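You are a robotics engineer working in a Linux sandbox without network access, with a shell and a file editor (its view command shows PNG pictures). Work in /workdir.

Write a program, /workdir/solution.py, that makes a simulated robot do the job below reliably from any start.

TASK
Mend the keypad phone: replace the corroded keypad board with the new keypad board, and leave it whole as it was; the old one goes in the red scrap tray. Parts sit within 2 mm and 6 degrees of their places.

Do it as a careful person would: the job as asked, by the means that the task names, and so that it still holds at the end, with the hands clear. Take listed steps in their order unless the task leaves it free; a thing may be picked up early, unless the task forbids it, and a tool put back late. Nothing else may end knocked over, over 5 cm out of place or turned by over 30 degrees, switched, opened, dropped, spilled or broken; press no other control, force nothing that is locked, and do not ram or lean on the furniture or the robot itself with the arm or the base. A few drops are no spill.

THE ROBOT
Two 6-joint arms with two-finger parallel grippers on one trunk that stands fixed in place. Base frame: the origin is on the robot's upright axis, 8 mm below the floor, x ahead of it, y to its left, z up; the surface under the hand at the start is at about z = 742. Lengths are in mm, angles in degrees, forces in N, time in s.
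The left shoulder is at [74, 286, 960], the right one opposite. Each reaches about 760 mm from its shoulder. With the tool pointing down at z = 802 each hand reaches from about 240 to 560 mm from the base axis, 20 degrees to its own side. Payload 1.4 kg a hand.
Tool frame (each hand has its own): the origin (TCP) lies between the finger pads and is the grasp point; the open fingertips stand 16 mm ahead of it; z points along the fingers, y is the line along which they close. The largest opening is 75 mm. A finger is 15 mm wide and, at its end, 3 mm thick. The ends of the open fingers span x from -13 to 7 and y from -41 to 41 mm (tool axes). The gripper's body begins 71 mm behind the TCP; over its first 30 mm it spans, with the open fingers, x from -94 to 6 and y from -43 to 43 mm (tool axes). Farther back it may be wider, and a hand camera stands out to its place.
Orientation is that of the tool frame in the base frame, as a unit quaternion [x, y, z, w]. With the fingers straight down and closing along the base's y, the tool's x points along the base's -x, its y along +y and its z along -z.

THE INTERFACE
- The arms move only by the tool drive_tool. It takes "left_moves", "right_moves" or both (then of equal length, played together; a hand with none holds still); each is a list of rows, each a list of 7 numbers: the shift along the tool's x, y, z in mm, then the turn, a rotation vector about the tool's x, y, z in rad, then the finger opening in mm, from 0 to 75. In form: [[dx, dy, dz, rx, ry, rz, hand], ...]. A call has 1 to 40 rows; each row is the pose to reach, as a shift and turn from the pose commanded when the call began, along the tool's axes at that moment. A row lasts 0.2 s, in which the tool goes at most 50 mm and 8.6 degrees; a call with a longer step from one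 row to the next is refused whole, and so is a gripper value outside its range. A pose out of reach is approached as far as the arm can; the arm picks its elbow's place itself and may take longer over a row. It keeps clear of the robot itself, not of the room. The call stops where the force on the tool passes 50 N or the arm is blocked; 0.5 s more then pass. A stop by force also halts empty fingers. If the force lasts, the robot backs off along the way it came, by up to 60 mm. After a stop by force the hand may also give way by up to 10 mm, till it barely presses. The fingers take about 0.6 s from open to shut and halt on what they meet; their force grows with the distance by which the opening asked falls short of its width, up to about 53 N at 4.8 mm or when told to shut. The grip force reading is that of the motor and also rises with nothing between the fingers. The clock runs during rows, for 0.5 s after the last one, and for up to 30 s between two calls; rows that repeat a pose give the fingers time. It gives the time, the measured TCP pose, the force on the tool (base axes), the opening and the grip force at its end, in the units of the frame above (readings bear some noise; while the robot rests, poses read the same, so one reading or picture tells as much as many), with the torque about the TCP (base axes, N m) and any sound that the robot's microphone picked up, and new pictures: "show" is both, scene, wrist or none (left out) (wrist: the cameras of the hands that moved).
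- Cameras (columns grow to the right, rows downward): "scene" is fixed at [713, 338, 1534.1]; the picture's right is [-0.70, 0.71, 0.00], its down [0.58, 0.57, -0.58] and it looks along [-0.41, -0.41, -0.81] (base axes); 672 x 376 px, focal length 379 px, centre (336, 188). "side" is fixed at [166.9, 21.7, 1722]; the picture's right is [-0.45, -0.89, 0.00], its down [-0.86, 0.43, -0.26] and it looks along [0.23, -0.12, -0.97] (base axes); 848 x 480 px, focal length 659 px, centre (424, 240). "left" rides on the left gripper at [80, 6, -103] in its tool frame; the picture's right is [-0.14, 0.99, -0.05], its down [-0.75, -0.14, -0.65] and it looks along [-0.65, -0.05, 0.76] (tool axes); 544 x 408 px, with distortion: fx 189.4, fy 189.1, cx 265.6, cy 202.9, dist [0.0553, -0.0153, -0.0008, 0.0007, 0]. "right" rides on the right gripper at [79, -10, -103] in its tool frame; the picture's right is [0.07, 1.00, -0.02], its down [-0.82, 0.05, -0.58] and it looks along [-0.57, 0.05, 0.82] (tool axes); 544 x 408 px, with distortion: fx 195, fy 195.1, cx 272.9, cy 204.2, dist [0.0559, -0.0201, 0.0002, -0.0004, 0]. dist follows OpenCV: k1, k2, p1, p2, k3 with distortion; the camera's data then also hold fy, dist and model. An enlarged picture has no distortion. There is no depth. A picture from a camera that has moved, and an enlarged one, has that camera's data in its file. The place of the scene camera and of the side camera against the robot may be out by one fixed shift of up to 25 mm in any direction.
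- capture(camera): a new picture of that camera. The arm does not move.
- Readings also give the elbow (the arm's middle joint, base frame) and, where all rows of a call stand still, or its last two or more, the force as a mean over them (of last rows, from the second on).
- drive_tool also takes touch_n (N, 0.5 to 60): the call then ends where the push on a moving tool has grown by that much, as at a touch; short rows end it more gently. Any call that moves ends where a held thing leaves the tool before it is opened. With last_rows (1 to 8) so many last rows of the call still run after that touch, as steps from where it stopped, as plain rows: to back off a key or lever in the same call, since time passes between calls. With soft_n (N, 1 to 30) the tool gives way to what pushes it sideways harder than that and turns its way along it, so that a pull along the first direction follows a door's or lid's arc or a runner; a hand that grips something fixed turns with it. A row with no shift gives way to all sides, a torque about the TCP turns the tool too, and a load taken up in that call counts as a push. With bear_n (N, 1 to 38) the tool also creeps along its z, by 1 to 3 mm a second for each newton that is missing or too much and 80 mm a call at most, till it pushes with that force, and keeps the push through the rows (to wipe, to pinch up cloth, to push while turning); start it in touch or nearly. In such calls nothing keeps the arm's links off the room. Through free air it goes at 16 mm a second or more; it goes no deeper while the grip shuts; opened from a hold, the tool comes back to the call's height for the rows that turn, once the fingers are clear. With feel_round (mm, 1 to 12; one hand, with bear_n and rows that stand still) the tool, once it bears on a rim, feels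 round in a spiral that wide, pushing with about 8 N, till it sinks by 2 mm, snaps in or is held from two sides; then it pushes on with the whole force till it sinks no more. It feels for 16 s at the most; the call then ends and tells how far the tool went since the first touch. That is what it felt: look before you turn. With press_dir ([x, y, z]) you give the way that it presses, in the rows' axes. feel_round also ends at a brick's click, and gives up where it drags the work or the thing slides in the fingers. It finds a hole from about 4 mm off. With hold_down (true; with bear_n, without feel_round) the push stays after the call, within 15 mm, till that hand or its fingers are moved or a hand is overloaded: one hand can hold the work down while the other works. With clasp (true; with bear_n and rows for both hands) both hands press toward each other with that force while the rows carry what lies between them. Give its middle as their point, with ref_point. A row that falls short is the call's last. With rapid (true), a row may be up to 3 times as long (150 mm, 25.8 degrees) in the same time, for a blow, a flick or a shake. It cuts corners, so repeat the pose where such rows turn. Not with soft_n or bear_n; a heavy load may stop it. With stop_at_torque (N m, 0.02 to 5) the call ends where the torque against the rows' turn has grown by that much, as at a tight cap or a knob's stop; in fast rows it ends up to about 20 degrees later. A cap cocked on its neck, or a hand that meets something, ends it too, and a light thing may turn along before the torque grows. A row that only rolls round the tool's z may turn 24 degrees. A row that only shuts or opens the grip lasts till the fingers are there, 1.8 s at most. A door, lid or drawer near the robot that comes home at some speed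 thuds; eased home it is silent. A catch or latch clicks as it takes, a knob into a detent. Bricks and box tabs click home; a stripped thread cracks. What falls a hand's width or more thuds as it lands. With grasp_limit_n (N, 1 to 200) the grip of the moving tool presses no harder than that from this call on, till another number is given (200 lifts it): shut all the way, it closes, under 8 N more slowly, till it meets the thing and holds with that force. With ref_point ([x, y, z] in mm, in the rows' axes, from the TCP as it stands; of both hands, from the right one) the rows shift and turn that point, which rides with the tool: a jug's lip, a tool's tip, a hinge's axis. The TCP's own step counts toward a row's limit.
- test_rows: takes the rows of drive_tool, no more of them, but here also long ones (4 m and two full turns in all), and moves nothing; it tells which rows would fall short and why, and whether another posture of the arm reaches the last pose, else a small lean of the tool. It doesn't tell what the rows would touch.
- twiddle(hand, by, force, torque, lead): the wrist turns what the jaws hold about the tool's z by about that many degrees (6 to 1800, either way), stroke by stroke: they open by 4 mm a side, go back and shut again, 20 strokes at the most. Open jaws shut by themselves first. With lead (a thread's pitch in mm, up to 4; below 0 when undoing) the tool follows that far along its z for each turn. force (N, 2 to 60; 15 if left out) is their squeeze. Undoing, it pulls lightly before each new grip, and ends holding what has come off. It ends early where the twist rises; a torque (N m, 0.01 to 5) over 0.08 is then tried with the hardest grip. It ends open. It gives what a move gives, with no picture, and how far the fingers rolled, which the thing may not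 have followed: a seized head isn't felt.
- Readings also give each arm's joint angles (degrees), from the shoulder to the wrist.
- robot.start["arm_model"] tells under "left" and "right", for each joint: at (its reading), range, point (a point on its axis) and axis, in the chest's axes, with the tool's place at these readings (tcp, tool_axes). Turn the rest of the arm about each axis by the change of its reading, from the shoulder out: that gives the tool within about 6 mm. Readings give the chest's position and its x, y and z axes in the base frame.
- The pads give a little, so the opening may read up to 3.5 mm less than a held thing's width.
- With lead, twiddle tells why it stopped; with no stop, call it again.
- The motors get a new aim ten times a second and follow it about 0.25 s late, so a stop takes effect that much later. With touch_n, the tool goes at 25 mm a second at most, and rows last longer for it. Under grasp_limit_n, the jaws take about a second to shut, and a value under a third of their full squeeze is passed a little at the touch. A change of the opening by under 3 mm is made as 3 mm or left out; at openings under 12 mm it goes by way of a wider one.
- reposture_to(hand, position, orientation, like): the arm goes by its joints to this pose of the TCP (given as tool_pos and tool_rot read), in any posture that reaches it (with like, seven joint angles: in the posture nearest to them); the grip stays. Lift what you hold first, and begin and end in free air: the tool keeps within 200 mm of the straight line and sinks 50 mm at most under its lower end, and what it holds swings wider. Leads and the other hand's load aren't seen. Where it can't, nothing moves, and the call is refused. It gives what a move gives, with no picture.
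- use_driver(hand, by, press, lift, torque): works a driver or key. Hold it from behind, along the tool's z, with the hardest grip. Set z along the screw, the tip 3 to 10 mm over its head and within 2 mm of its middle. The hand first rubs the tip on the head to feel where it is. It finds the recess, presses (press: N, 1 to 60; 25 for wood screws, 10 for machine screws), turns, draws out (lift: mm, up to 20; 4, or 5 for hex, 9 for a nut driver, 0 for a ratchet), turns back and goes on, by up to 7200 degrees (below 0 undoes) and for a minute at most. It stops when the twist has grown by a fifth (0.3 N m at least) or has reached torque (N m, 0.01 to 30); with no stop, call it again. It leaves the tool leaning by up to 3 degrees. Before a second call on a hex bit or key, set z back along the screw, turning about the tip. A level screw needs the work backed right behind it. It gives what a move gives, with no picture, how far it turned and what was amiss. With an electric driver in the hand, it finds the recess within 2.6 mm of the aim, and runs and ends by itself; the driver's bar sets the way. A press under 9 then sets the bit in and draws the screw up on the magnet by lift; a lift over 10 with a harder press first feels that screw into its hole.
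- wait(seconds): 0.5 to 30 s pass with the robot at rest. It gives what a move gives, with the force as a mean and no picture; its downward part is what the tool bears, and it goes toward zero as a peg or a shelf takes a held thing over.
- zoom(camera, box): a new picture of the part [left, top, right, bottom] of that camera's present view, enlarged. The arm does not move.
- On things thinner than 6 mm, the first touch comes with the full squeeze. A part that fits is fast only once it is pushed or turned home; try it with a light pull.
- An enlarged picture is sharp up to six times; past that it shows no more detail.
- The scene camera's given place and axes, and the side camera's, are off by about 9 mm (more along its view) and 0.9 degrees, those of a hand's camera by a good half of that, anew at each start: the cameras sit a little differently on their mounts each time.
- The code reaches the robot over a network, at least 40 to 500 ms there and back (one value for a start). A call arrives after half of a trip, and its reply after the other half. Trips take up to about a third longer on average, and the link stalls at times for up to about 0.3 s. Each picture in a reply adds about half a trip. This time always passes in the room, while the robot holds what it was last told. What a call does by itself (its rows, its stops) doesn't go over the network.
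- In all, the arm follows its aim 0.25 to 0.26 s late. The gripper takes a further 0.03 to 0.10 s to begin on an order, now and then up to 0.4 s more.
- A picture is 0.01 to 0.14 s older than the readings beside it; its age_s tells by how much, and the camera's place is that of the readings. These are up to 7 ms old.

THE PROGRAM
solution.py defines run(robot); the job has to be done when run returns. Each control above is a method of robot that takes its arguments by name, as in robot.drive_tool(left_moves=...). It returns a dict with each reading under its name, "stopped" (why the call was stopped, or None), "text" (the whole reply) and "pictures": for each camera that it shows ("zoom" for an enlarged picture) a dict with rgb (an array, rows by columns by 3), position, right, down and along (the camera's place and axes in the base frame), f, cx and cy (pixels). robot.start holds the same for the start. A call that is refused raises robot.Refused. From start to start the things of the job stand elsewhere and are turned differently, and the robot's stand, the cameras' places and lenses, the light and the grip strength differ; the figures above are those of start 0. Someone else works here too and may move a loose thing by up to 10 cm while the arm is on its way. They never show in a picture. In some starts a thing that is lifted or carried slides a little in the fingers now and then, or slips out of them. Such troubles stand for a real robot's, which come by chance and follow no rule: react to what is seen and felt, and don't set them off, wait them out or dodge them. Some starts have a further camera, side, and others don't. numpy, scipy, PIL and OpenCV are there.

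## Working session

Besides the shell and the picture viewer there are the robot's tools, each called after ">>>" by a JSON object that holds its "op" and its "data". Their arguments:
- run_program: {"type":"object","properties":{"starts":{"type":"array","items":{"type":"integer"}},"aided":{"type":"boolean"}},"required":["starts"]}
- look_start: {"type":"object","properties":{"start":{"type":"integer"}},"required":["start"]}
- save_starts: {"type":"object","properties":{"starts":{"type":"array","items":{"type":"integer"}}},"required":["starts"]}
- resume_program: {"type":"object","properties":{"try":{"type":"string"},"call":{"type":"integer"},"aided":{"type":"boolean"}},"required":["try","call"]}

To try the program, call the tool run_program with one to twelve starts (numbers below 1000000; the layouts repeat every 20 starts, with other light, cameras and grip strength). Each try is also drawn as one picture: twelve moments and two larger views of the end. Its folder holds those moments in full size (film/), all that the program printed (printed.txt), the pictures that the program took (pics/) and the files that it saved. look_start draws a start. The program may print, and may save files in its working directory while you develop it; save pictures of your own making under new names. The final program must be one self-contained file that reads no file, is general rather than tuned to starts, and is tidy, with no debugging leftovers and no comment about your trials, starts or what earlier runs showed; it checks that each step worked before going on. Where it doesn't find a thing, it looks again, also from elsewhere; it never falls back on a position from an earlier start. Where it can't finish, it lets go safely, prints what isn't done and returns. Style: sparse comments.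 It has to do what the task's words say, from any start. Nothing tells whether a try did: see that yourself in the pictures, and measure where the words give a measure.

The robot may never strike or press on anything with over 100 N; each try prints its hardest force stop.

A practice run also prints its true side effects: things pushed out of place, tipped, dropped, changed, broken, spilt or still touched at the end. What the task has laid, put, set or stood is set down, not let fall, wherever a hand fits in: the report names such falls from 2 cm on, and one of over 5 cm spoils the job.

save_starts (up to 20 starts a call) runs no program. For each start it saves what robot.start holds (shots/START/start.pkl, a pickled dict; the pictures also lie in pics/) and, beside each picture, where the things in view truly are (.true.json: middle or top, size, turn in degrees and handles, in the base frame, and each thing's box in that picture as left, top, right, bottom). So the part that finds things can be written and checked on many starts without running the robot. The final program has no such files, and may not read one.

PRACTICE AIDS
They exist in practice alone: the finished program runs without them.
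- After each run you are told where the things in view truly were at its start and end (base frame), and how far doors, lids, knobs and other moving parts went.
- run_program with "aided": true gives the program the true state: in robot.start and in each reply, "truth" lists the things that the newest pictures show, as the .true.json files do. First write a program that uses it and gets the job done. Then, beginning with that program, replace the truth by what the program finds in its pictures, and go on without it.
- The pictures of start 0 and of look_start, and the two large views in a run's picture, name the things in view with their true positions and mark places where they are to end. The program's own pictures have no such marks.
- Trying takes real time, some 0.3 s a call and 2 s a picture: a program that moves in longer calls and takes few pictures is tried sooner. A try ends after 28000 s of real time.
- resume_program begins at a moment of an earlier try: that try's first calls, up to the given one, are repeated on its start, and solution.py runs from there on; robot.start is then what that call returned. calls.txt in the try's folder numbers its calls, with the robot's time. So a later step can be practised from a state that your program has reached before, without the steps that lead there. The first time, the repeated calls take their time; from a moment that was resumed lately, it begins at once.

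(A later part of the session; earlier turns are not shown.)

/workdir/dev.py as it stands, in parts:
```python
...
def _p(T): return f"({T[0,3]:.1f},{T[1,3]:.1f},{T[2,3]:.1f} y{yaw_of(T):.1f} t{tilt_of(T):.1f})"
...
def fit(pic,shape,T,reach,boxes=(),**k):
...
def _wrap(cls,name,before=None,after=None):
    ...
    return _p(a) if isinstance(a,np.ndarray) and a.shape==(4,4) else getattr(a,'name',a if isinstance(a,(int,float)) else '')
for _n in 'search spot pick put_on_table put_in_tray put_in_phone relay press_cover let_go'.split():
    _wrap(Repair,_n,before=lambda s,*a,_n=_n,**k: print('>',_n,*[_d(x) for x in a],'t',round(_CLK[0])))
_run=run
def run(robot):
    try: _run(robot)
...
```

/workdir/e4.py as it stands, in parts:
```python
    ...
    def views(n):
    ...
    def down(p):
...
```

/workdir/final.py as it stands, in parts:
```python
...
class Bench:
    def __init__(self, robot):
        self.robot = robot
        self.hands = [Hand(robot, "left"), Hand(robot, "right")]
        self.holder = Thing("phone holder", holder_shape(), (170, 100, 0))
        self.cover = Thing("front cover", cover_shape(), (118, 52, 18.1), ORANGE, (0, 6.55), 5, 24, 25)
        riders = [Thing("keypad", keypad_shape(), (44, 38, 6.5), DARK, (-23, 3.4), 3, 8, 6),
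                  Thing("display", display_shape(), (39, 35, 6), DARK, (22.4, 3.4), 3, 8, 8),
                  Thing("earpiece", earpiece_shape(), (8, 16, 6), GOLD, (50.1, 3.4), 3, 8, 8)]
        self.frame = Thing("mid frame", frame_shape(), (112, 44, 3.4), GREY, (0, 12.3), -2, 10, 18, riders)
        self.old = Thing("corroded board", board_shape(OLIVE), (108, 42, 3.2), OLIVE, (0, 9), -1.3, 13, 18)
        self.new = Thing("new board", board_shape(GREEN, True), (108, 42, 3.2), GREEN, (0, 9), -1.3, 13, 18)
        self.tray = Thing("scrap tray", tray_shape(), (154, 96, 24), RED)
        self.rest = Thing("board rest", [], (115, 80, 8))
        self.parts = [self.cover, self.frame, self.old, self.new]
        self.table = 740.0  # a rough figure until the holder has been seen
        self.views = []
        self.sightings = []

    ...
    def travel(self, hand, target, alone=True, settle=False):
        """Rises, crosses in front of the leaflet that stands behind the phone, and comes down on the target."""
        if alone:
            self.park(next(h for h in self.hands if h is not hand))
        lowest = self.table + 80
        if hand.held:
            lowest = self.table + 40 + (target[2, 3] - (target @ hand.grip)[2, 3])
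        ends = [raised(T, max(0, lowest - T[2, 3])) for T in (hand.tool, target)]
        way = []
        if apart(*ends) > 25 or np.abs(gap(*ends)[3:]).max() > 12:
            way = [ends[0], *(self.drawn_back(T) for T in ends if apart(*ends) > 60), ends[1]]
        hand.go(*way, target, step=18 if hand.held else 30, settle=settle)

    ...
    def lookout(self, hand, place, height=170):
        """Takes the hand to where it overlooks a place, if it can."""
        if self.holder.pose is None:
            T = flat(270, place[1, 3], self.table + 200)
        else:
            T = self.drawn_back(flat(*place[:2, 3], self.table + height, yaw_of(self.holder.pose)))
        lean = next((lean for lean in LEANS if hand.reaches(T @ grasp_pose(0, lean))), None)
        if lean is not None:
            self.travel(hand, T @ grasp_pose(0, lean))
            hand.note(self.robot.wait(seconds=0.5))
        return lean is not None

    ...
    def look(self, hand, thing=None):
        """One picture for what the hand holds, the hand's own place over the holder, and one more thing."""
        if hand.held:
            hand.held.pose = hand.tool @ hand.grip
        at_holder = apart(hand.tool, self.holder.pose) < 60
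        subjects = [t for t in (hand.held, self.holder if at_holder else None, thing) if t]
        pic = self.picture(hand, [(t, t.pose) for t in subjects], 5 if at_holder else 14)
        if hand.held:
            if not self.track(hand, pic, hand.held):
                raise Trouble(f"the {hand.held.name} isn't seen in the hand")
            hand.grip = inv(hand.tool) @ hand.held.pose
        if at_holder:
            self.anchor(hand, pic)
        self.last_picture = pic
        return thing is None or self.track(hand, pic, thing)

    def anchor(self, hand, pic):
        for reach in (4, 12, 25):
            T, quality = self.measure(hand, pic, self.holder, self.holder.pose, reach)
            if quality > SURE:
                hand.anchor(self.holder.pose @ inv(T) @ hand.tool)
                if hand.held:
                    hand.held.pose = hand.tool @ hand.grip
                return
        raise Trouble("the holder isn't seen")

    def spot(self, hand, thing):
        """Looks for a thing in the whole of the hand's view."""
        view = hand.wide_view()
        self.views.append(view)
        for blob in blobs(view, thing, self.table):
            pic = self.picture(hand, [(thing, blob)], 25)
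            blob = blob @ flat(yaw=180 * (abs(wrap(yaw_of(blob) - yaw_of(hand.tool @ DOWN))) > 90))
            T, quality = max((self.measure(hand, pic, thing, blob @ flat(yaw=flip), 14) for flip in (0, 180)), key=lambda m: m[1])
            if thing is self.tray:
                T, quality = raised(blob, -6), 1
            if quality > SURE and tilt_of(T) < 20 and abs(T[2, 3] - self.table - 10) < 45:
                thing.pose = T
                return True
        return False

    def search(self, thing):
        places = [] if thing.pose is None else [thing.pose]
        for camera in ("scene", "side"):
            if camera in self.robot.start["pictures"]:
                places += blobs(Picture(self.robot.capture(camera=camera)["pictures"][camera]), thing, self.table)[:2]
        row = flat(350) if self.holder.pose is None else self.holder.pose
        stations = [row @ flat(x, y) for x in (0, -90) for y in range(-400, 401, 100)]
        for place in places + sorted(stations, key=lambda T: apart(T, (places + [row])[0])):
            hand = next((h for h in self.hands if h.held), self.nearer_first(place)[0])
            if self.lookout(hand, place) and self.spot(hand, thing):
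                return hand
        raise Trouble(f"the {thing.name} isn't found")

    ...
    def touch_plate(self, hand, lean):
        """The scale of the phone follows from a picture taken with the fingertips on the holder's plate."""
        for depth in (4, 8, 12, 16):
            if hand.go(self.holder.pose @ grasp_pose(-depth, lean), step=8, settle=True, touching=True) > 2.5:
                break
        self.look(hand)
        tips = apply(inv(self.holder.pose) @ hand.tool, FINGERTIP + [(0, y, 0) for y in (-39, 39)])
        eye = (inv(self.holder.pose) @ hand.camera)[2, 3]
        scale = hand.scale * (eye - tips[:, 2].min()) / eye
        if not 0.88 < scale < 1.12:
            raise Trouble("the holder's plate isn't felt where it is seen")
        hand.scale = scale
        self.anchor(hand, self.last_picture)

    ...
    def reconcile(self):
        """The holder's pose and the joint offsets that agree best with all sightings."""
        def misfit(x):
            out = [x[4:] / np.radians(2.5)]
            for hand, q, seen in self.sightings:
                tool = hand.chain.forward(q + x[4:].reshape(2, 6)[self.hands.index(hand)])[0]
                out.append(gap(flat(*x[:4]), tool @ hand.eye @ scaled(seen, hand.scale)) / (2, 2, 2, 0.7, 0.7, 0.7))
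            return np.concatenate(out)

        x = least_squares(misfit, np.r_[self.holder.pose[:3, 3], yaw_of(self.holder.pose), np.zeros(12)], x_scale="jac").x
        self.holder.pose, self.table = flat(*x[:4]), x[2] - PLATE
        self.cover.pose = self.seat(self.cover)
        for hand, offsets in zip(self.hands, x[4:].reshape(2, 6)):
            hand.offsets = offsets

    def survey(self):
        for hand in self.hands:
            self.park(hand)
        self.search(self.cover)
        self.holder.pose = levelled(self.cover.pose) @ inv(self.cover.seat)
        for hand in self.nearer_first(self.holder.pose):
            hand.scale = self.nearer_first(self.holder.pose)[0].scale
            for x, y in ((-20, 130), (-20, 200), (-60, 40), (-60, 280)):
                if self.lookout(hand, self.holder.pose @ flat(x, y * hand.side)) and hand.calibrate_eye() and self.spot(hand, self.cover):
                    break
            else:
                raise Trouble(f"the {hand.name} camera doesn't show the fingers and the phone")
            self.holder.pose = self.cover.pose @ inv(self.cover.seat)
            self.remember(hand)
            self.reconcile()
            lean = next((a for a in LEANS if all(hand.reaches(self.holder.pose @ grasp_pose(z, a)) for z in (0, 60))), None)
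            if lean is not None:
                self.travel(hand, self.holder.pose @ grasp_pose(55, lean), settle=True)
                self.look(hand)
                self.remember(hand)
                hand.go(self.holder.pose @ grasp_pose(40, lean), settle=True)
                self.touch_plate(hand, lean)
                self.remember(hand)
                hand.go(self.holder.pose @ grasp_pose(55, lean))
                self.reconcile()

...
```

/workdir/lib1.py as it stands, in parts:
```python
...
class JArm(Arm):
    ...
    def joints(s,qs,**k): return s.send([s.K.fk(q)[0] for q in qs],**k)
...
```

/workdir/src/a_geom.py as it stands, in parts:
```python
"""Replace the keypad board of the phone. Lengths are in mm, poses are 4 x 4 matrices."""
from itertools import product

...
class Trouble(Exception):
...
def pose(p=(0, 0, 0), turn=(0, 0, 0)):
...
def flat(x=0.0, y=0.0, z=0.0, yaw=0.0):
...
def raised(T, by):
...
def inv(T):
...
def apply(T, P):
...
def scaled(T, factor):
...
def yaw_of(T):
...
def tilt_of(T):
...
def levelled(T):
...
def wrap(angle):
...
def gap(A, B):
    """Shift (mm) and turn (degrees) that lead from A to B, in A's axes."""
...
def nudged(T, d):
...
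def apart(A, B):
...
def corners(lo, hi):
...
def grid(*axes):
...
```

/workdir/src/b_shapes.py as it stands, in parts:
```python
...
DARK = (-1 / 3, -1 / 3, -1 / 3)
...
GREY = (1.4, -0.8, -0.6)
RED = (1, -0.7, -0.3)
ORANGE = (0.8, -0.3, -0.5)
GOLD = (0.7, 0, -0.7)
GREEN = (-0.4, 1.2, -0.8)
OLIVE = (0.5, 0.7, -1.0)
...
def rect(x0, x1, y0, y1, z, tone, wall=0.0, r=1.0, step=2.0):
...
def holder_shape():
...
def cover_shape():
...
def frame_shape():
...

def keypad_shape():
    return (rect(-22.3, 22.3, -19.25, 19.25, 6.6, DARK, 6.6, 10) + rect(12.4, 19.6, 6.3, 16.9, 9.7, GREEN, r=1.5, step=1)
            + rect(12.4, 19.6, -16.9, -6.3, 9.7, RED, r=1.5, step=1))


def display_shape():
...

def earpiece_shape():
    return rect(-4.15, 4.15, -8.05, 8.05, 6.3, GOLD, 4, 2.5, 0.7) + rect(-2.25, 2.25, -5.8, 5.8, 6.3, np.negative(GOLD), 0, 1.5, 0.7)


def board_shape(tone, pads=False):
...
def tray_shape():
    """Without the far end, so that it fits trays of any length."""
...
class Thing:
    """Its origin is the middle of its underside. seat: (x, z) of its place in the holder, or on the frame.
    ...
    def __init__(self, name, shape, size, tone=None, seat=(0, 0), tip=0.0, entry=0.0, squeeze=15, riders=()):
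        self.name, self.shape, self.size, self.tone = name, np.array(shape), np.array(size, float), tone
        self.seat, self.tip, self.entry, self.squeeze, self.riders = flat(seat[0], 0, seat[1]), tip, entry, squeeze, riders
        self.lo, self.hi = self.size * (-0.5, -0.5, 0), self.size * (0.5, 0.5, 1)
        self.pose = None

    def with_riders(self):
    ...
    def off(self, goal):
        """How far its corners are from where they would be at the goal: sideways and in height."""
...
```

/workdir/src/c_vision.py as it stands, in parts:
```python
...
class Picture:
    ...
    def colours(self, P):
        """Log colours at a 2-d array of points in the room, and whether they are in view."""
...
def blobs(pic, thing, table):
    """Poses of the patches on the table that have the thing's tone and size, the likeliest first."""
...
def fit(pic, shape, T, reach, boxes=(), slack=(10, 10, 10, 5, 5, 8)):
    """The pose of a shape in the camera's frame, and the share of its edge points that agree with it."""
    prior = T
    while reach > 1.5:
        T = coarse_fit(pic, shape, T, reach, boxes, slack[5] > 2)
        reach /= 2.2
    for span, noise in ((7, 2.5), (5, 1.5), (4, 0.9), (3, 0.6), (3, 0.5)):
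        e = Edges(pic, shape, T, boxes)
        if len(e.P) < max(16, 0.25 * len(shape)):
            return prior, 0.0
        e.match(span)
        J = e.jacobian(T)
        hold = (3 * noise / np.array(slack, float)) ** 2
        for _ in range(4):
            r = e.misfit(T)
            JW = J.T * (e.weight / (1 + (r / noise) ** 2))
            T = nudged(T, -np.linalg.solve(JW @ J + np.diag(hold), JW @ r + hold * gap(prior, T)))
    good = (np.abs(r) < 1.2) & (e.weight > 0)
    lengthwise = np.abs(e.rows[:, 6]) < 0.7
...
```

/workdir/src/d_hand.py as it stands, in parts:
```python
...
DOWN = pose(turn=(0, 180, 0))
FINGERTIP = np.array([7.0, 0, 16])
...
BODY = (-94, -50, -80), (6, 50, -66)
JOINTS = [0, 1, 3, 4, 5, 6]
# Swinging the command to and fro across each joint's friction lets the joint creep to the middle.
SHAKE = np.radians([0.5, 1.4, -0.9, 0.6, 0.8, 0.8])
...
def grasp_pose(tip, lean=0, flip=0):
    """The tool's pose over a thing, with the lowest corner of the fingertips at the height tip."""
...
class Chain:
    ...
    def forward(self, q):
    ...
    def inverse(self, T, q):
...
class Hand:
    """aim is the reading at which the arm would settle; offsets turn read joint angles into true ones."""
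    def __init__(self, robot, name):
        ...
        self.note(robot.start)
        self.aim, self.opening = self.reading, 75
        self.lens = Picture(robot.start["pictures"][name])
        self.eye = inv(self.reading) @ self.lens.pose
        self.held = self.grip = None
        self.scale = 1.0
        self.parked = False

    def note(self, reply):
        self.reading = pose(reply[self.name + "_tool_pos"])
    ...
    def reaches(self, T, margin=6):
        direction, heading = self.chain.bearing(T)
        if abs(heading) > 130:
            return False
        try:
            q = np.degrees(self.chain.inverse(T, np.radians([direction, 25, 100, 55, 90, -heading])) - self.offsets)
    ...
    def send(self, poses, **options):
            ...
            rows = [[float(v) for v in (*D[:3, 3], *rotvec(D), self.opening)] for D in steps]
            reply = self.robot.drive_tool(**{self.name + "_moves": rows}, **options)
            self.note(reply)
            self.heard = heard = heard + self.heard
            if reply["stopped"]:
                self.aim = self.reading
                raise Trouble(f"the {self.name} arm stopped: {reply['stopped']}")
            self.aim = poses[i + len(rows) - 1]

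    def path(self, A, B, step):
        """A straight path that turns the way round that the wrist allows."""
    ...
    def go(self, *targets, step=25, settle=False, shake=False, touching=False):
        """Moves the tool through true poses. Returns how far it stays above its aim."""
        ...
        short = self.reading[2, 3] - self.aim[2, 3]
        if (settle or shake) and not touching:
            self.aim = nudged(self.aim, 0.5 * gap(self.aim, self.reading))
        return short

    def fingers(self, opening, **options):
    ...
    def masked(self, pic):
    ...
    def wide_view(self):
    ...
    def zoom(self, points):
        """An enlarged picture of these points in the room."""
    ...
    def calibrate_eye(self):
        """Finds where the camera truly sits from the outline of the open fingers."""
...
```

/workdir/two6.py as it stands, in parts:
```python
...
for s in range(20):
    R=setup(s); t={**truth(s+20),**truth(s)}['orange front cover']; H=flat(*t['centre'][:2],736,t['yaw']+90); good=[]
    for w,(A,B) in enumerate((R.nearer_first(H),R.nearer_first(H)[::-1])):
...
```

```bash
cd /workdir
python3 - <<'EOF'
p='src/d_hand.py'; s=open(p).read()
def rep(a,b):
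    global s
    assert s.count(a)==1,a
    s=s.replace(a,b)
rep('''JOINTS = [0, 1, 3, 4, 5, 6]
''','''CAMERA = corners((68, -18, -130), (105, 18, -92))
WRIST = np.array([-44.0, 0, -240])
SHELF = (168, 855)  # front and top of the robot's own platform
JOINTS = [0, 1, 3, 4, 5, 6]
STIFFNESS = np.array([80, 80, 80, 10, 10, 10]) * 1000.0  # N mm / rad
''')
rep('''        self.scale = 1.0
        self.parked = False
''','''        self.scale = 1.0
        self.load, self.unloaded = 0, self.aim
        self.parked = False
''')
rep('''        if abs(heading) > 130:
            return False
''','''        outline = apply(T, np.vstack([CAMERA, corners(*BODY), FINGERTIP]))
        on_shelf = np.all(outline[:, ::2] < SHELF, axis=1).any()
        at_pedestal = np.linalg.norm(outline[:, :2] - self.chain.points[0, :2], axis=1).min() < 70
        if on_shelf or at_pedestal or abs(heading) > 135 or np.linalg.norm(apply(T, WRIST) - self.chain.points[1]) > 530:
            return False
''')
rep('''            reply = self.robot.drive_tool(**{self.name + "_moves": rows}, **options)
            self.note(reply)
            self.heard = heard = heard + self.heard
            if reply["stopped"]:
                self.aim = self.reading
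''','''            try:
                reply = self.robot.drive_tool(**{self.name + "_moves": rows}, **options)
            except self.robot.Refused as refusal:
                raise Trouble(f"a move was refused: {refusal}") from refusal
            self.note(reply)
            self.heard = heard = heard + self.heard
            if reply["stopped"]:
                self.aim, self.load = self.reading, 0
''')
rep('''        if (settle or shake) and not touching:
            self.aim = nudged(self.aim, 0.5 * gap(self.aim, self.reading))
        return short
''','''        miss = gap(self.aim, self.reading)
        if not touching and np.linalg.norm(miss[:3]) > 15:
            self.aim = self.reading
        elif not touching and (settle or shake):
            self.aim = nudged(self.aim, 0.5 * miss)
        return short

    def bear(self, force):
        """Presses straight down on what the fingertips touch, by winding up the soft joints."""
        if not self.load:
            self.unloaded = self.aim
        q = self.chain.inverse(self.unloaded, self.q)
        give = self.chain.forward(q + self.offsets)[1][2] / STIFFNESS
        forces = [*np.linspace(self.load, force, int(abs(force - self.load) / 2) + 2), force]
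        self.load = force
        self.send([self.chain.forward(q - f * give)[0] for f in forces])
''')
open(p,'w').write(s)
p='src/c_vision.py'; s=open(p).read()
rep("0.25 * len(shape)","0.15 * len(shape)")
open(p,'w').write(s)
p='src/b_shapes.py'; s=open(p).read()
rep('''def keypad_shape():
    return (rect(-22.3, 22.3, -19.25, 19.25, 6.6, DARK, 6.6, 10) + rect(12.4, 19.6, 6.3, 16.9, 9.7, GREEN, r=1.5, step=1)
            + rect(12.4, 19.6, -16.9, -6.3, 9.7, RED, r=1.5, step=1))
''','''def call_keys_shape():
    return rect(12.4, 19.6, 6.3, 16.9, 9.7, GREEN, r=1.5, step=0.7) + rect(12.4, 19.6, -16.9, -6.3, 9.7, RED, r=1.5, step=0.7)


def keypad_shape():
    return rect(-22.3, 22.3, -19.25, 19.25, 6.6, DARK, 6.6, 10) + call_keys_shape()
''')
rep("        self.pose = None\n","        self.pose, self.lost = None, False\n")
open(p,'w').write(s)
EOF
cat > src/e_eyes.py <<'EOF'
# ---------------------------------------------------------------- where things are

PLATE = 8        # thickness of the holder's plate
SURE = 0.62      # share of edge points that a fit needs
ROOM = (10, 18)  # free margin round a thing: at its ends, and at its sides for the fingers
LEANS = (0, 5, 10, 15, 20, 25, 30, 35)


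class Bench:
    def __init__(self, robot):
        self.robot = robot
        self.hands = [Hand(robot, "left"), Hand(robot, "right")]
        self.holder = Thing("phone holder", holder_shape(), (170, 100, 0))
        self.cover = Thing("front cover", cover_shape(), (118, 52, 18.1), ORANGE, (0, 6.55), 4, 22, 45)
        self.keypad = Thing("keypad", keypad_shape(), (44, 38, 6.5), DARK, (-23, 3.4), 3, 8, 6)
        riders = [self.keypad, Thing("display", display_shape(), (39, 35, 6), DARK, (22.4, 3.4), 3, 8, 8),
                  Thing("earpiece", earpiece_shape(), (8, 16, 6), GOLD, (50.1, 3.4), 3, 8, 8)]
        self.frame = Thing("mid frame", frame_shape(), (112, 44, 3.4), GREY, (0, 12.3), -2, 10, 18, riders)
        self.old = Thing("corroded board", board_shape(OLIVE), (108, 42, 3.2), OLIVE, (0, 9), -1.3, 13, 18)
        self.new = Thing("new board", board_shape(GREEN, True), (108, 42, 3.2), GREEN, (0, 9), -1.3, 13, 18)
        self.tray = Thing("scrap tray", tray_shape(), (154, 96, 24), RED)
        self.rest = Thing("board rest", [], (115, 100, 8))
        self.parts = [self.cover, self.frame, self.old, self.new]
        self.table = 740.0  # a rough figure until the holder has been seen
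        self.views = []
        self.sightings = []
        self.last_picture = None

    def seat(self, part):
        base = self.frame.pose if part in self.frame.riders else self.holder.pose
        return base @ scaled(part.seat, self.hands[0].scale)

    def local(self, T):
        return (inv(self.holder.pose) @ T)[:3, 3]

    # -------- getting about

    def other(self, hand):
        return self.hands[hand is self.hands[0]]

    def nearer_first(self, place):
        return sorted(self.hands, key=lambda hand: -hand.side * place[1, 3])

    def park(self, hand):
        if not hand.parked:
            self.travel(hand, flat(250, 400 * hand.side, self.table + 190) @ DOWN, alone=False)
            hand.parked = True

    def travel(self, hand, target, alone=True, settle=False):
        """Rises, crosses in front of the leaflet that stands behind the phone, and comes down on the target."""
        if alone:
            self.park(self.other(hand))
        lowest = self.table + 80
        if hand.held:
            lowest = self.table + 36 + (target[2, 3] - (target @ hand.grip)[2, 3])
        ends = [raised(T, max(0, lowest - T[2, 3])) for T in (hand.tool, target)]
        way = []
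        if apart(*ends) > 25 or np.abs(gap(*ends)[3:]).max() > 12:
            way = [ends[0], *(self.drawn_back(T) for T in ends if apart(*ends) > 60), ends[1]]
        hand.go(*way, target, step=18 if hand.held else 30, settle=settle)

    def drawn_back(self, T):
        if self.holder.pose is None:
            return T
        return pose(-max(0, self.local(T)[0] - 40) * self.holder.pose[:3, 0]) @ T

    def least_lean(self, place):
        """Near the leaflet the hand has to lean back from it."""
        x, y, _ = self.local(place)
        return np.clip((x - 60) / 2.2, 0, 30) if abs(y) < 320 else 0

    def lookout(self, hand, place, height=170):
        """Takes the hand to where it overlooks a place, if it can."""
        if self.holder.pose is None:
            T = flat(270, place[1, 3], self.table + 200)
        else:
            T = self.drawn_back(flat(*place[:2, 3], self.table + height, yaw_of(self.holder.pose)))
        T[:2, 3] = np.clip(T[:2, 3], (255, -480), (480, 480))
        lean = next((lean for lean in LEANS if hand.reaches(T @ grasp_pose(0, lean))), None)
        if lean is not None:
            self.travel(hand, T @ grasp_pose(0, lean))
            hand.note(self.robot.wait(seconds=0.5))
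        return lean is not None

    # -------- looking

    def picture(self, hand, things, margin):
        points = np.vstack([apply(T, corners(thing.lo - (margin, margin, 0), thing.hi + (margin, margin, 0))) for thing, T in things])
        return hand.masked(hand.zoom(points))

    def measure(self, hand, pic, thing, guess, reach, **options):
        def to_camera(T):
            return scaled(inv(hand.camera) @ T, 1 / hand.scale)

        T = to_camera(guess)
        above = [p for p in self.parts if p is not thing and p.pose is not None and (thing is self.holder or p is hand.held)]
        boxes = [(to_camera(p.pose), p.lo - 1, p.hi + (1, 1, 7 if p.riders else 0)) for p in above]
        if thing.riders:
            T, _ = fit(pic, thing.with_riders(), T, reach, boxes)
            boxes += [(T @ r.seat, r.lo, r.hi) for r in thing.riders]
            reach = 0
        T, quality = fit(pic, thing.shape, T, reach, boxes, **options)
        T = hand.camera @ scaled(T, hand.scale)
        if thing is self.tray and abs(T[2, 3] - self.table) < 40:
            ray = T[:3, 3] - hand.camera[:3, 3]
            T = levelled(pose(ray * (self.table - T[2, 3]) / ray[2]) @ T)
        return T, quality

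    def locate(self, hand, pic, thing, reaches):
        """The pose of a thing that is near where it was thought to be, or None."""
        for reach in reaches:
            T, quality = self.measure(hand, pic, thing, thing.pose, reach)
            if quality > SURE:
                return T
        return T if quality > 0.4 and np.abs(gap(thing.pose, T)).max() < 3 else None

    def track(self, hand, pic, thing, reaches=(4, 14)):
        T = self.locate(hand, pic, thing, reaches)
        thing.lost = T is None
        if not thing.lost:
            thing.pose = T
        return not thing.lost

    def look(self, hand, thing=None):
        """One picture for what the hand holds, the hand's own place over the holder, and one more thing."""
        if hand.held:
            hand.held.pose = hand.tool @ hand.grip
        at_holder = apart(hand.tool, self.holder.pose) < 80
        subjects = [t for t in (hand.held, self.holder if at_holder else None, thing) if t]
        pic = self.last_picture = self.picture(hand, [(t, t.pose) for t in subjects], 5 if at_holder else 14)
        if hand.held:
            if not self.track(hand, pic, hand.held):
                raise Trouble(f"the {hand.held.name} isn't seen in the hand")
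            hand.grip = inv(hand.tool) @ hand.held.pose
        if at_holder:
            self.anchor(hand, pic)
        return thing is None or self.track(hand, pic, thing)

    def anchor(self, hand, pic):
        T = self.locate(hand, pic, self.holder, (4, 25, 12))
        if T is None:
            raise Trouble("the holder isn't seen")
        hand.anchor(self.holder.pose @ inv(T) @ hand.tool)
        if hand.held:
            hand.held.pose = hand.tool @ hand.grip

    def on_bench(self, T):
        """False for the drawings on the leaflet and the like."""
        if not self.sightings:
            return tilt_of(T) < 20 and abs(T[2, 3] - self.table - 10) < 45
        x, y, z = self.local(T)
        return tilt_of(T) < 25 and abs(z) < 28 and (x < 135 or abs(y) > 170)

    def spot(self, hand, thing):
        """Looks for a thing in the whole of the hand's view."""
        view = hand.wide_view()
        self.views.append(view)
        for blob in filter(self.on_bench, blobs(view, thing, self.table)):
            pic = self.picture(hand, [(thing, blob)], 25)
            blob = blob @ flat(yaw=180 * (abs(wrap(yaw_of(blob) - yaw_of(hand.tool @ DOWN))) > 90))
            flips = (0,) if thing is self.tray else (0, 180)
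            T, quality = max((self.measure(hand, pic, thing, blob @ flat(yaw=flip), 14) for flip in flips), key=lambda m: m[1])
            if quality > SURE and self.on_bench(T) and (thing is not self.tray or apart(T, self.holder.pose) > 80):
                thing.pose, thing.lost = T, False
                return True
        return False

    def search(self, thing):
        def places():
            row = flat(350) if self.holder.pose is None else self.holder.pose
            last = row if thing.pose is None else thing.pose
            if thing.pose is not None:
                yield last
            for camera in ("scene", "side"):
                if camera in self.robot.start["pictures"]:
                    yield from blobs(Picture(self.robot.capture(camera=camera)["pictures"][camera]), thing, self.table)[:2]
            yield from sorted((row @ flat(x, y) for x in (30, -70) for y in range(-360, 361, 120)), key=lambda T: apart(T, last))

        for place in places():
            hand = self.nearer_first(place)[0]
            if self.lookout(hand, place) and self.spot(hand, thing):
                return
        raise Trouble(f"the {thing.name} isn't found")

    def bare_table(self):
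        """A test of points for having had the table's colour when they were last seen."""
        cell, xs, ys = 5, np.arange(-250, 120, 5), np.arange(-520, 520, 5)
        points = apply(self.holder.pose, grid(xs, ys, [-PLATE])).reshape(len(ys), len(xs), 3)
        beside = (np.abs(xs) < 70) & (np.abs(np.abs(ys) - 200) < 130)[:, None]
        bare = np.zeros(beside.shape, bool)
        for view in self.views[-12:]:
            colour, shown = view.colours(points)
            if (shown & beside).sum() > 400:
                bare[shown] = np.ptp(colour[shown] - np.median(colour[shown & beside], axis=0), axis=1) < 0.2

        def test(P):
            i, j = np.rint((apply(inv(self.holder.pose), P)[:, :2] - (xs[0], ys[0])) / cell).astype(int).T
            return bare[j, i].mean() > 0.95

        return test

    def spots(self, part, near, yaws=(0,)):
        """Places where the part and the fingers round it would meet only the table, the nearest first."""
        bare = self.bare_table()
        half = part.hi[:2] + ROOM
        patch = grid(np.linspace(-half[0], half[0], 15), np.linspace(-half[1], half[1], 9), [0])
        others = [t for t in (self.holder, self.tray, self.rest, *self.parts) if t is not part and t.pose is not None]
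        places = [self.holder.pose @ flat(x, y, -PLATE) for x in range(-140, 31, 15) for y in range(-405, 406, 15)]
        for place, yaw in product(sorted(places, key=lambda T: apart(T, near)), yaws):
            P = apply(place @ flat(yaw=yaw), patch)
            if bare(P) and not any(np.all(np.abs(apply(inv(t.pose), P)[:, :2]) < t.hi[:2] + 8, axis=1).any() for t in others):
                yield place @ flat(yaw=yaw)

    # -------- first survey

    def upright(self, hand):
        """The smallest lean at which the hand can work on the phone, or None."""
        return next((a for a in LEANS if all(hand.reaches(self.holder.pose @ grasp_pose(z, a)) for z in (0, 60))), None)

    def touch_plate(self, hand, lean):
        """The scale of the phone follows from a picture taken with the fingertips on the holder's plate."""
        for depth in (4, 8, 12, 16):
            if hand.go(self.holder.pose @ grasp_pose(-depth, lean), step=8, settle=True, touching=True) > 2.5:
                break
        self.look(hand)
        tips = apply(inv(self.holder.pose) @ hand.tool, FINGERTIP + [(0, y, 0) for y in (-39, 39)])
        eye = self.local(hand.camera)[2]
        scale = hand.scale * (eye - tips[:, 2].min()) / eye
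        if not 0.88 < scale < 1.12:
            raise Trouble("the holder's plate isn't felt where it is seen")
        hand.scale = scale
        self.anchor(hand, self.last_picture)

    def remember(self, hand):
        self.sightings.append((hand, hand.q, scaled(inv(hand.camera) @ self.holder.pose, 1 / hand.scale)))

    def reconcile(self):
        """The holder's pose and the joint offsets that agree best with all sightings."""
        def misfit(x):
            out = [x[4:] / np.radians(2.5)]
            for hand, q, seen in self.sightings:
                tool = hand.chain.forward(q + x[4:].reshape(2, 6)[self.hands.index(hand)])[0]
                out.append(gap(flat(*x[:4]), tool @ hand.eye @ scaled(seen, hand.scale)) / (2, 2, 2, 0.7, 0.7, 0.7))
            return np.concatenate(out)

        x = least_squares(misfit, np.r_[self.holder.pose[:3, 3], yaw_of(self.holder.pose), np.zeros(12)], x_scale="jac").x
        self.holder.pose, self.table = flat(*x[:4]), x[2] - PLATE
        self.cover.pose = self.seat(self.cover)
        for hand, offsets in zip(self.hands, x[4:].reshape(2, 6)):
            hand.offsets = offsets

    def calibrate(self, hand):
        hand.opening = 75
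        for x, y in ((-20, 130), (-20, 200), (-60, 40), (-60, 280)):
            if self.lookout(hand, self.holder.pose @ flat(x, y * hand.side)) and hand.calibrate_eye() and self.spot(hand, self.cover):
                break
        else:
            raise Trouble(f"the {hand.name} camera doesn't show the fingers and the phone")
        self.holder.pose = self.cover.pose @ inv(self.cover.seat)
        self.remember(hand)
        self.reconcile()
        lean = self.upright(hand)
        if lean is not None:
            self.travel(hand, self.holder.pose @ grasp_pose(55, lean), settle=True)
            self.look(hand)
            self.remember(hand)
            hand.go(self.holder.pose @ grasp_pose(40, lean), settle=True)
            self.touch_plate(hand, lean)
            self.remember(hand)
            hand.go(self.holder.pose @ grasp_pose(55, lean))
            self.reconcile()

    def survey(self):
        self.sightings = []
        for hand in self.hands:
            self.park(hand)
        self.search(self.cover)
        self.holder.pose = levelled(self.cover.pose) @ inv(self.cover.seat)
        first, second = self.nearer_first(self.holder.pose)
        self.calibrate(first)
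        second.scale = first.scale
        self.calibrate(second)
        self.views = []
        for hand in (second, first):
            thing = self.tray if hand.side > 0 else self.new
            if not (self.lookout(hand, self.holder.pose @ flat(-40, 220 * hand.side)) and self.spot(hand, thing)):
                self.search(thing)
        self.rest.pose = levelled(self.new.pose)
        for part in (self.frame, self.old):
            part.pose = self.seat(part)


EOF
cat > src/f_job.py <<'EOF'
# ---------------------------------------------------------------- the repair

# Ways for both hands to be at the phone with about 2 cm between them: the lean of the hand that
# pulls the cover, then the direction, lean and roll of the hand that holds the phone down.
STANCES = ((0, 60, 55, 100), (0, 66, 50, 112), (-12, 60, 44, 112), (-12, 70, 40, 130),
           (10, 60, 56, 100), (10, 68, 50, 114), (20, 56, 58, 100))


class Repair(Bench):

    # -------- planning

    def serves(self, part, place, hand, lean, flip):
        tool = levelled(place) @ grasp_pose(part.tip, lean, flip)
        return lean >= self.least_lean(place) and all(hand.reaches(raised(tool, z)) for z in (40, -5))

    def grasps(self, part, place):
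        options = product(LEANS, self.nearer_first(place), (0, 180))
        return [(hand, lean, flip) for lean, hand, flip in options if self.serves(part, place, hand, lean, flip)]

    def route(self, part, goals):
        """A grasp, and either a goal or a spot from which the part can be taken anew, turned or by the other hand."""
        takes = self.grasps(part, part.pose)
        for grasp, goal in product(takes, goals):
            if self.serves(part, goal, *grasp):
                return grasp, goal, True
        gives = [grasp for goal in goals for grasp in self.grasps(part, goal)]
        between = flat(*(part.pose[:2, 3] + goals[0][:2, 3]) / 2)
        for n in (2, 8):
            for spot in self.spots(part, between, (0, 180, 90, -90, 60, -120, 120, -60) if takes and gives else ()):
                grasp = next((g for g in takes[:n] if self.serves(part, spot, *g)), None)
                if grasp and any(self.serves(part, spot @ flat(yaw=-6), *g) and self.serves(part, spot @ flat(yaw=6), *g) for g in gives[:n]):
                    return grasp, spot, False
        raise Trouble(f"no way is found to carry the {part.name}")

    # -------- taking

    def straddle(self, hand, part, grasp):
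        """Brings the open fingers down on both sides of the part."""
        def target(above=0.0):
            return raised((levelled(part.pose) if tilt_of(part.pose) < 3 else part.pose) @ grasp, above)

        hand.opening = min(75, part.size[1] + 20)
        for _ in range(4):
            self.travel(hand, target(part.size[2] - part.tip + 22), settle=True)
            if not self.look(hand, part):
                raise Trouble(f"the {part.name} isn't where it was")
            if apart(hand.tool, target()) < 3 and abs(gap(hand.tool, target())[5]) < 3:
                break
        hand.go(target(6), step=8, settle=True)
        if not self.look(hand, part) or apart(hand.tool, target()) > 6:
            raise Trouble(f"the {part.name} isn't where it was")
        on_table = part.tip < 0 and not self.is_seated(part)
        for _ in range(3):
            hand.go(target(), step=8, settle=True, touching=on_table)
            if on_table or abs(hand.tool[2, 3] - target()[2, 3]) < 0.8:
                break

    def pinch(self, hand, part):
        hand.fingers(0, grasp_limit_n=part.squeeze)
        if abs(hand.width - part.size[1] * hand.scale) > 3:
            raise Trouble(f"the grip on the {part.name} is {hand.width:.1f} mm wide")
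        hand.held, hand.grip = part, inv(hand.tool) @ part.pose

    def pick(self, part, hand, lean, flip):
        self.straddle(hand, part, grasp_pose(part.tip, lean, flip))
        self.pinch(hand, part)
        start = hand.tool
        if self.is_seated(part):
            hand.go(raised(start, part.entry), step=1.5, shake=True, touching=True)
        hand.go(raised(start, max(self.table + 36 - part.pose[2, 3], 14)), step=8, settle=True)
        self.look(hand)

    # -------- putting

    def release(self, hand):
        part, hand.held = hand.held, None
        if part:
            part.pose = hand.tool @ hand.grip
        hand.fingers(hand.width + 12)
        start = hand.tool
        hand.go(raised(start, max(self.table + 70 - start[2, 3], 10)), step=10, settle=True)
        if part and not self.look(hand, part):
            raise Trouble(f"the {part.name} isn't seen where it was put")

    def set_down(self, hand, goal):
        """Lowers what the hand holds until the arm is borne up, and lets go."""
        target = goal @ inv(hand.grip)
        for depth in (2, 6, 10, 14, 18, 22):
            short = hand.go(raised(target, -depth), step=5, settle=True, touching=True)
            if short > 2.5:
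                break
        if not 2.5 < short < 16:
            raise Trouble(f"the {hand.held.name} doesn't come to rest at the height expected")
        hand.go(raised(target, short - depth - 1), touching=True, settle=True)
        self.release(hand)

    def put_on_table(self, hand, goal):
        self.travel(hand, raised(goal, 18) @ inv(hand.grip), settle=True)
        self.look(hand)
        self.set_down(hand, goal)

    def put_aside(self, hand, _=None):
        part = hand.held
        heading = yaw_of(inv(self.holder.pose) @ hand.tool @ hand.grip)
        for spot in self.spots(part, flat(y=5 * hand.side) @ hand.tool @ hand.grip, (heading,)):
            if all(hand.reaches(raised(spot @ inv(hand.grip), z)) for z in (-8, 40)):
                self.put_on_table(hand, spot)
                return
        raise Trouble(f"there is no room for the {part.name} on the table")

    def tray_places(self):
        return [raised(self.tray.pose, 3.5) @ flat(yaw=flip) for flip in (0, 180)]

    def put_in_tray(self, hand, goal):
        part = hand.held
        for _ in range(4):
            self.travel(hand, raised(goal, 36) @ inv(hand.grip), settle=True)
            if not self.look(hand, self.tray) and not self.spot(hand, self.tray):
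                raise Trouble("the tray isn't where it was")
            goal = min(self.tray_places(), key=lambda T: abs(wrap(yaw_of(T) - yaw_of(part.pose))))
            if part.off(goal)[0] < 7:
                self.set_down(hand, goal)
                return
        raise Trouble("the hand doesn't get over the tray")

    def put_in_phone(self, hand, goal, entry=None):
        part = hand.held
        entry = entry or part.entry
        self.travel(hand, raised(goal, entry + 4) @ inv(hand.grip), settle=True)
        for _ in range(4):
            self.look(hand)
            for _ in range(5):
                hand.go(raised(goal, entry - 2) @ inv(hand.grip), settle=True)
                self.look(hand)
                if part.off(goal)[0] < 0.8:
                    break
            hand.go(raised(goal, -1) @ inv(hand.grip), step=1.2, shake=True, touching=True)
            self.look(hand)
            if self.is_seated(part):
                self.release(hand)
                return
            hand.go(raised(goal, entry + 2) @ inv(hand.grip), step=2, shake=True)
        raise Trouble(f"the {part.name} doesn't go into its place")

    # -------- the cover's snap fit

    def stance(self):
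        for (lean, direction, slant, roll), hand in product(STANCES, self.nearer_first(self.holder.pose)):
            helper = self.other(hand)
            grasp = flat(40 * hand.scale) @ grasp_pose(self.cover.tip, lean)
            thumb = (self.holder.pose @ flat(-28, 0, 25, -direction * helper.side) @ pose(turn=(0, -slant, 0))
                     @ flat(yaw=roll * helper.side) @ DOWN @ flat(z=-FINGERTIP[2]))
            if helper.reaches(thumb) and all(hand.reaches(raised(self.seat(self.cover) @ grasp, z)) for z in (0, 35)):
                return hand, grasp, thumb
        hand, lean, _ = self.route(self.cover, [self.cover.pose])[0]
        return hand, grasp_pose(self.cover.tip, lean), None

    @contextmanager
    def held_down(self, helper, thumb):
        """The other hand keeps the phone in its holder, through the cover's keypad window."""
        beside = self.holder.pose @ flat(-10, 170 * helper.side) @ grasp_pose(115, 10)
        over = pose(self.holder.pose[:3, :3] @ (-8, 30 * helper.side, 32)) @ thumb
        helper.opening = 0
        try:
            helper.go(beside, over, settle=True)
            self.anchor(helper, self.picture(helper, [(self.holder, self.holder.pose)], 10))
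            helper.go(raised(thumb, 8), step=10, settle=True)
            if apart(helper.tool, thumb) > 6:
                raise Trouble("the other hand doesn't get over the phone")
            helper.go(raised(thumb, -1), step=4, touching=True)
            helper.bear(14)
            yield
        finally:
            helper.bear(0)
            helper.go(raised(helper.tool, 10), over, beside)
            helper.opening = 75
            self.park(helper)

    def keys_came_along(self, hand):
        lift = self.cover.pose[2, 3] - self.seat(self.cover)[2, 3]
        guess = raised(self.cover.pose @ inv(self.seat(self.cover)) @ self.seat(self.keypad), -lift / 2)
        T, quality = fit(self.last_picture, np.array(call_keys_shape()), scaled(inv(hand.camera) @ guess, 1 / hand.scale), 6,
                         slack=(10, 10, 20, 0.5, 0.5, 3))
        return quality > 0.3 and (hand.camera @ scaled(T, hand.scale))[2, 3] > guess[2, 3]

    def pull_cover(self):
        """Rocks the cover off the back shell, which may sit looser in the holder than the cover does on it."""
        hand, grasp, thumb = self.stance()
        self.straddle(hand, self.cover, grasp)
        hand.fingers(self.cover.size[1] + 8)
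        with nullcontext() if thumb is None else self.held_down(self.other(hand), thumb):
            self.pinch(hand, self.cover)
            seat, grasp = self.cover.pose, inv(hand.grip)
            for pull in range(6, 70, 4):
                hand.go(*(seat @ pose((0, 0, pull), (roll, 0, 0)) @ grasp for roll in (2.5, 2.5, -2.5, -2.5, 0)), step=6, touching=True)
                if (hand.tool @ hand.grip)[2, 3] > seat[2, 3] + 5:
                    break
            hand.go(raised(seat, 9) @ grasp, step=4, touching=True)
        hand.go(raised(seat, 11) @ grasp, settle=True, touching=True)
        self.look(hand)
        if self.is_seated(self.cover) or self.keys_came_along(hand):
            self.put_in_phone(hand, self.seat(self.cover), 9)
            self.press_cover()
            raise Trouble("the cover didn't come off the phone")
        hand.go(raised(seat, self.cover.entry + 3) @ grasp, step=1.5, shake=True)
        self.look(hand)
        return hand

    def press_cover(self):
        """Presses on the cover's rim until it sits as low as it does when snapped home."""
        hand = self.nearer_first(self.holder.pose)[0]
        seat = self.seat(self.cover)
        top = seat @ flat(4) @ grasp_pose(self.cover.size[2] * hand.scale, self.upright(hand) or 0)
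        for force in (16, 26, 36, 42, 42):
            hand.opening = 40 * hand.scale
            self.travel(hand, raised(top, 8), settle=True)
            self.look(hand, self.cover)
            hand.go(raised(top, 3), settle=True)
            hand.go(raised(top, -2), step=3, settle=True, touching=True)
            hand.bear(force)
            hand.bear(0)
            hand.go(raised(top, 12), step=6)
            hand.fingers(75)
            if self.look(hand, self.cover) and self.is_seated(self.cover) and gap(seat, self.cover.pose)[2] < 0.55:
                return
        raise Trouble("the cover doesn't snap home")

    # -------- the steps

    def is_seated(self, part):
        sideways, height = part.off(self.seat(part))
        return sideways < 2.2 and height < (4 if part is self.cover else 2.7)

    def is_aside(self, part):
        outline = apply(inv(self.holder.pose) @ part.pose, grid(np.linspace(part.lo[0], part.hi[0], 5), (part.lo[1], part.hi[1]), [0]))
        return not np.all(np.abs(outline[:, :2]) < self.holder.hi[:2] + 5, axis=1).any()

    def is_scrapped(self, part):
        outline = apply(inv(self.tray.pose) @ part.pose, corners(part.lo, part.hi))
        return np.all(np.abs(outline[:, :2]) < self.tray.hi[:2] + 3) and tilt_of(part.pose) < 9 and outline[:, 2].mean() < 17

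    def move(self, part, done, goals, put):
        while True:
            for thing in (part, self.tray):
                if thing.lost:
                    self.search(thing)
            if done(part):
                return
            self.moves_left -= 1
            if self.moves_left < 0:
                raise Trouble(f"the {part.name} doesn't get to its place")
            if part is self.cover and self.is_seated(part):
                self.put_aside(self.pull_cover())
            else:
                grasp, goal, direct = self.route(part, goals())
                self.pick(part, *grasp)
                (put if direct else self.put_on_table)(grasp[0], goal)

    def take_off(self, part):
        self.move(part, self.is_aside, lambda: [part.pose], self.put_aside)

    def scrap(self, part):
        self.tray.lost = True
        self.move(part, self.is_scrapped, self.tray_places, self.put_in_tray)

    def install(self, part):
        self.move(part, self.is_seated, lambda: [self.seat(part)], self.put_in_phone)

    def empty_hands(self):
        """Sets down whatever is still held."""
        for hand in self.hands:
            hand.note(self.robot.wait(seconds=0.5))
            part = hand.held
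            if hand.load:
                hand.bear(0)
            if part and abs(hand.width - part.size[1] * hand.scale) > 4:
                part.pose, part.lost, hand.held = hand.tool @ hand.grip, True, None
            elif part:
                with suppress(Trouble):
                    self.put_aside(hand)
            if hand.held:
                with suppress(Trouble):
                    hand.go(raised(hand.tool, self.table - (hand.tool @ hand.grip)[2, 3]), step=4, touching=True)
            if hand.opening == 0:
                with suppress(Trouble):
                    self.release(hand)

    def attempt(self, step, *parts):
        self.moves_left = 10
        for tries_left in reversed(range(6)):
            try:
                return step(*parts)
            except Trouble as trouble:
                print(f"Snag: {trouble}.")
                self.empty_hands()
                if not tries_left:
                    raise

    def mend(self):
        steps = [("finding the things", self.survey),
                 ("taking the cover off", self.take_off, self.cover),
                 ("taking the frame out", self.take_off, self.frame),
                 ("putting the corroded board in the tray", self.scrap, self.old),
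                 ("fitting the new board", self.install, self.new),
                 ("putting the frame back", self.install, self.frame),
                 ("putting the cover back", self.install, self.cover),
                 ("pressing the cover home", self.press_cover)]
        try:
            while steps:
                self.attempt(*steps[0][1:])
                steps.pop(0)
            print("The phone is mended and the corroded board is in the scrap tray.")
        except Trouble:
            print("Not done: " + ", ".join(step[0] for step in steps) + ".")
        for hand in self.hands:
            with suppress(Trouble):
                self.park(hand)


def run(robot):
    Repair(robot).mend()
EOF
python3 - <<'EOF'
p='src/a_geom.py'; s=open(p).read()
s=s.replace("from itertools import product","from contextlib import contextmanager, nullcontext, suppress\nfrom itertools import product"); open(p,'w').write(s)
p='dev.py'; s=open(p).read()
s=s.replace("'search spot pick put_on_table put_in_tray put_in_phone relay press_cover let_go'","'search spot pick put_on_table put_in_tray put_in_phone pull_cover press_cover empty_hands take_off scrap install'")
s=s.replace("_run=run\n","""_wrap(Hand,'bear',after=lambda s,r,f: print('   bear',s.name,f,s.F))
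_wrap(Repair,'stance',after=lambda s,r: print('> stance',r[0].name,_p(r[1]@DOWN),None if r[2] is None else _p(r[2]@DOWN)))
_wrap(Repair,'keys_came_along',after=lambda s,r,h: print('> keys',r,'q %.2f'%s.last_picture.fits[-1][-1],gap(s.seat(s.keypad),h.camera@scaled(s.last_picture.fits[-1][-2],h.scale)),'cover',gap(s.seat(s.cover),s.cover.pose)))
_run=run
""")
open(p,'w').write(s)
EOF
cat > st.sh <<'EOF'
#!/bin/sh
# short status of a run: ./st.sh 025
for d in /workdir/runs/$1_*; do echo "== $(basename $d) $(grep -h '^   !!' $d/printed.txt | awk '{print $4"@"$2}' | grep -v None | tr '\n' ' ') $(grep -h '^END' $d/printed.txt)"; grep -h "^Snag\|^Not done\|^The phone\|Error\|^CRASH" $d/printed.txt | cut -c1-150 | uniq -c; done
EOF
chmod +x st.sh; ./mk.sh
```

```text
(no output)
```

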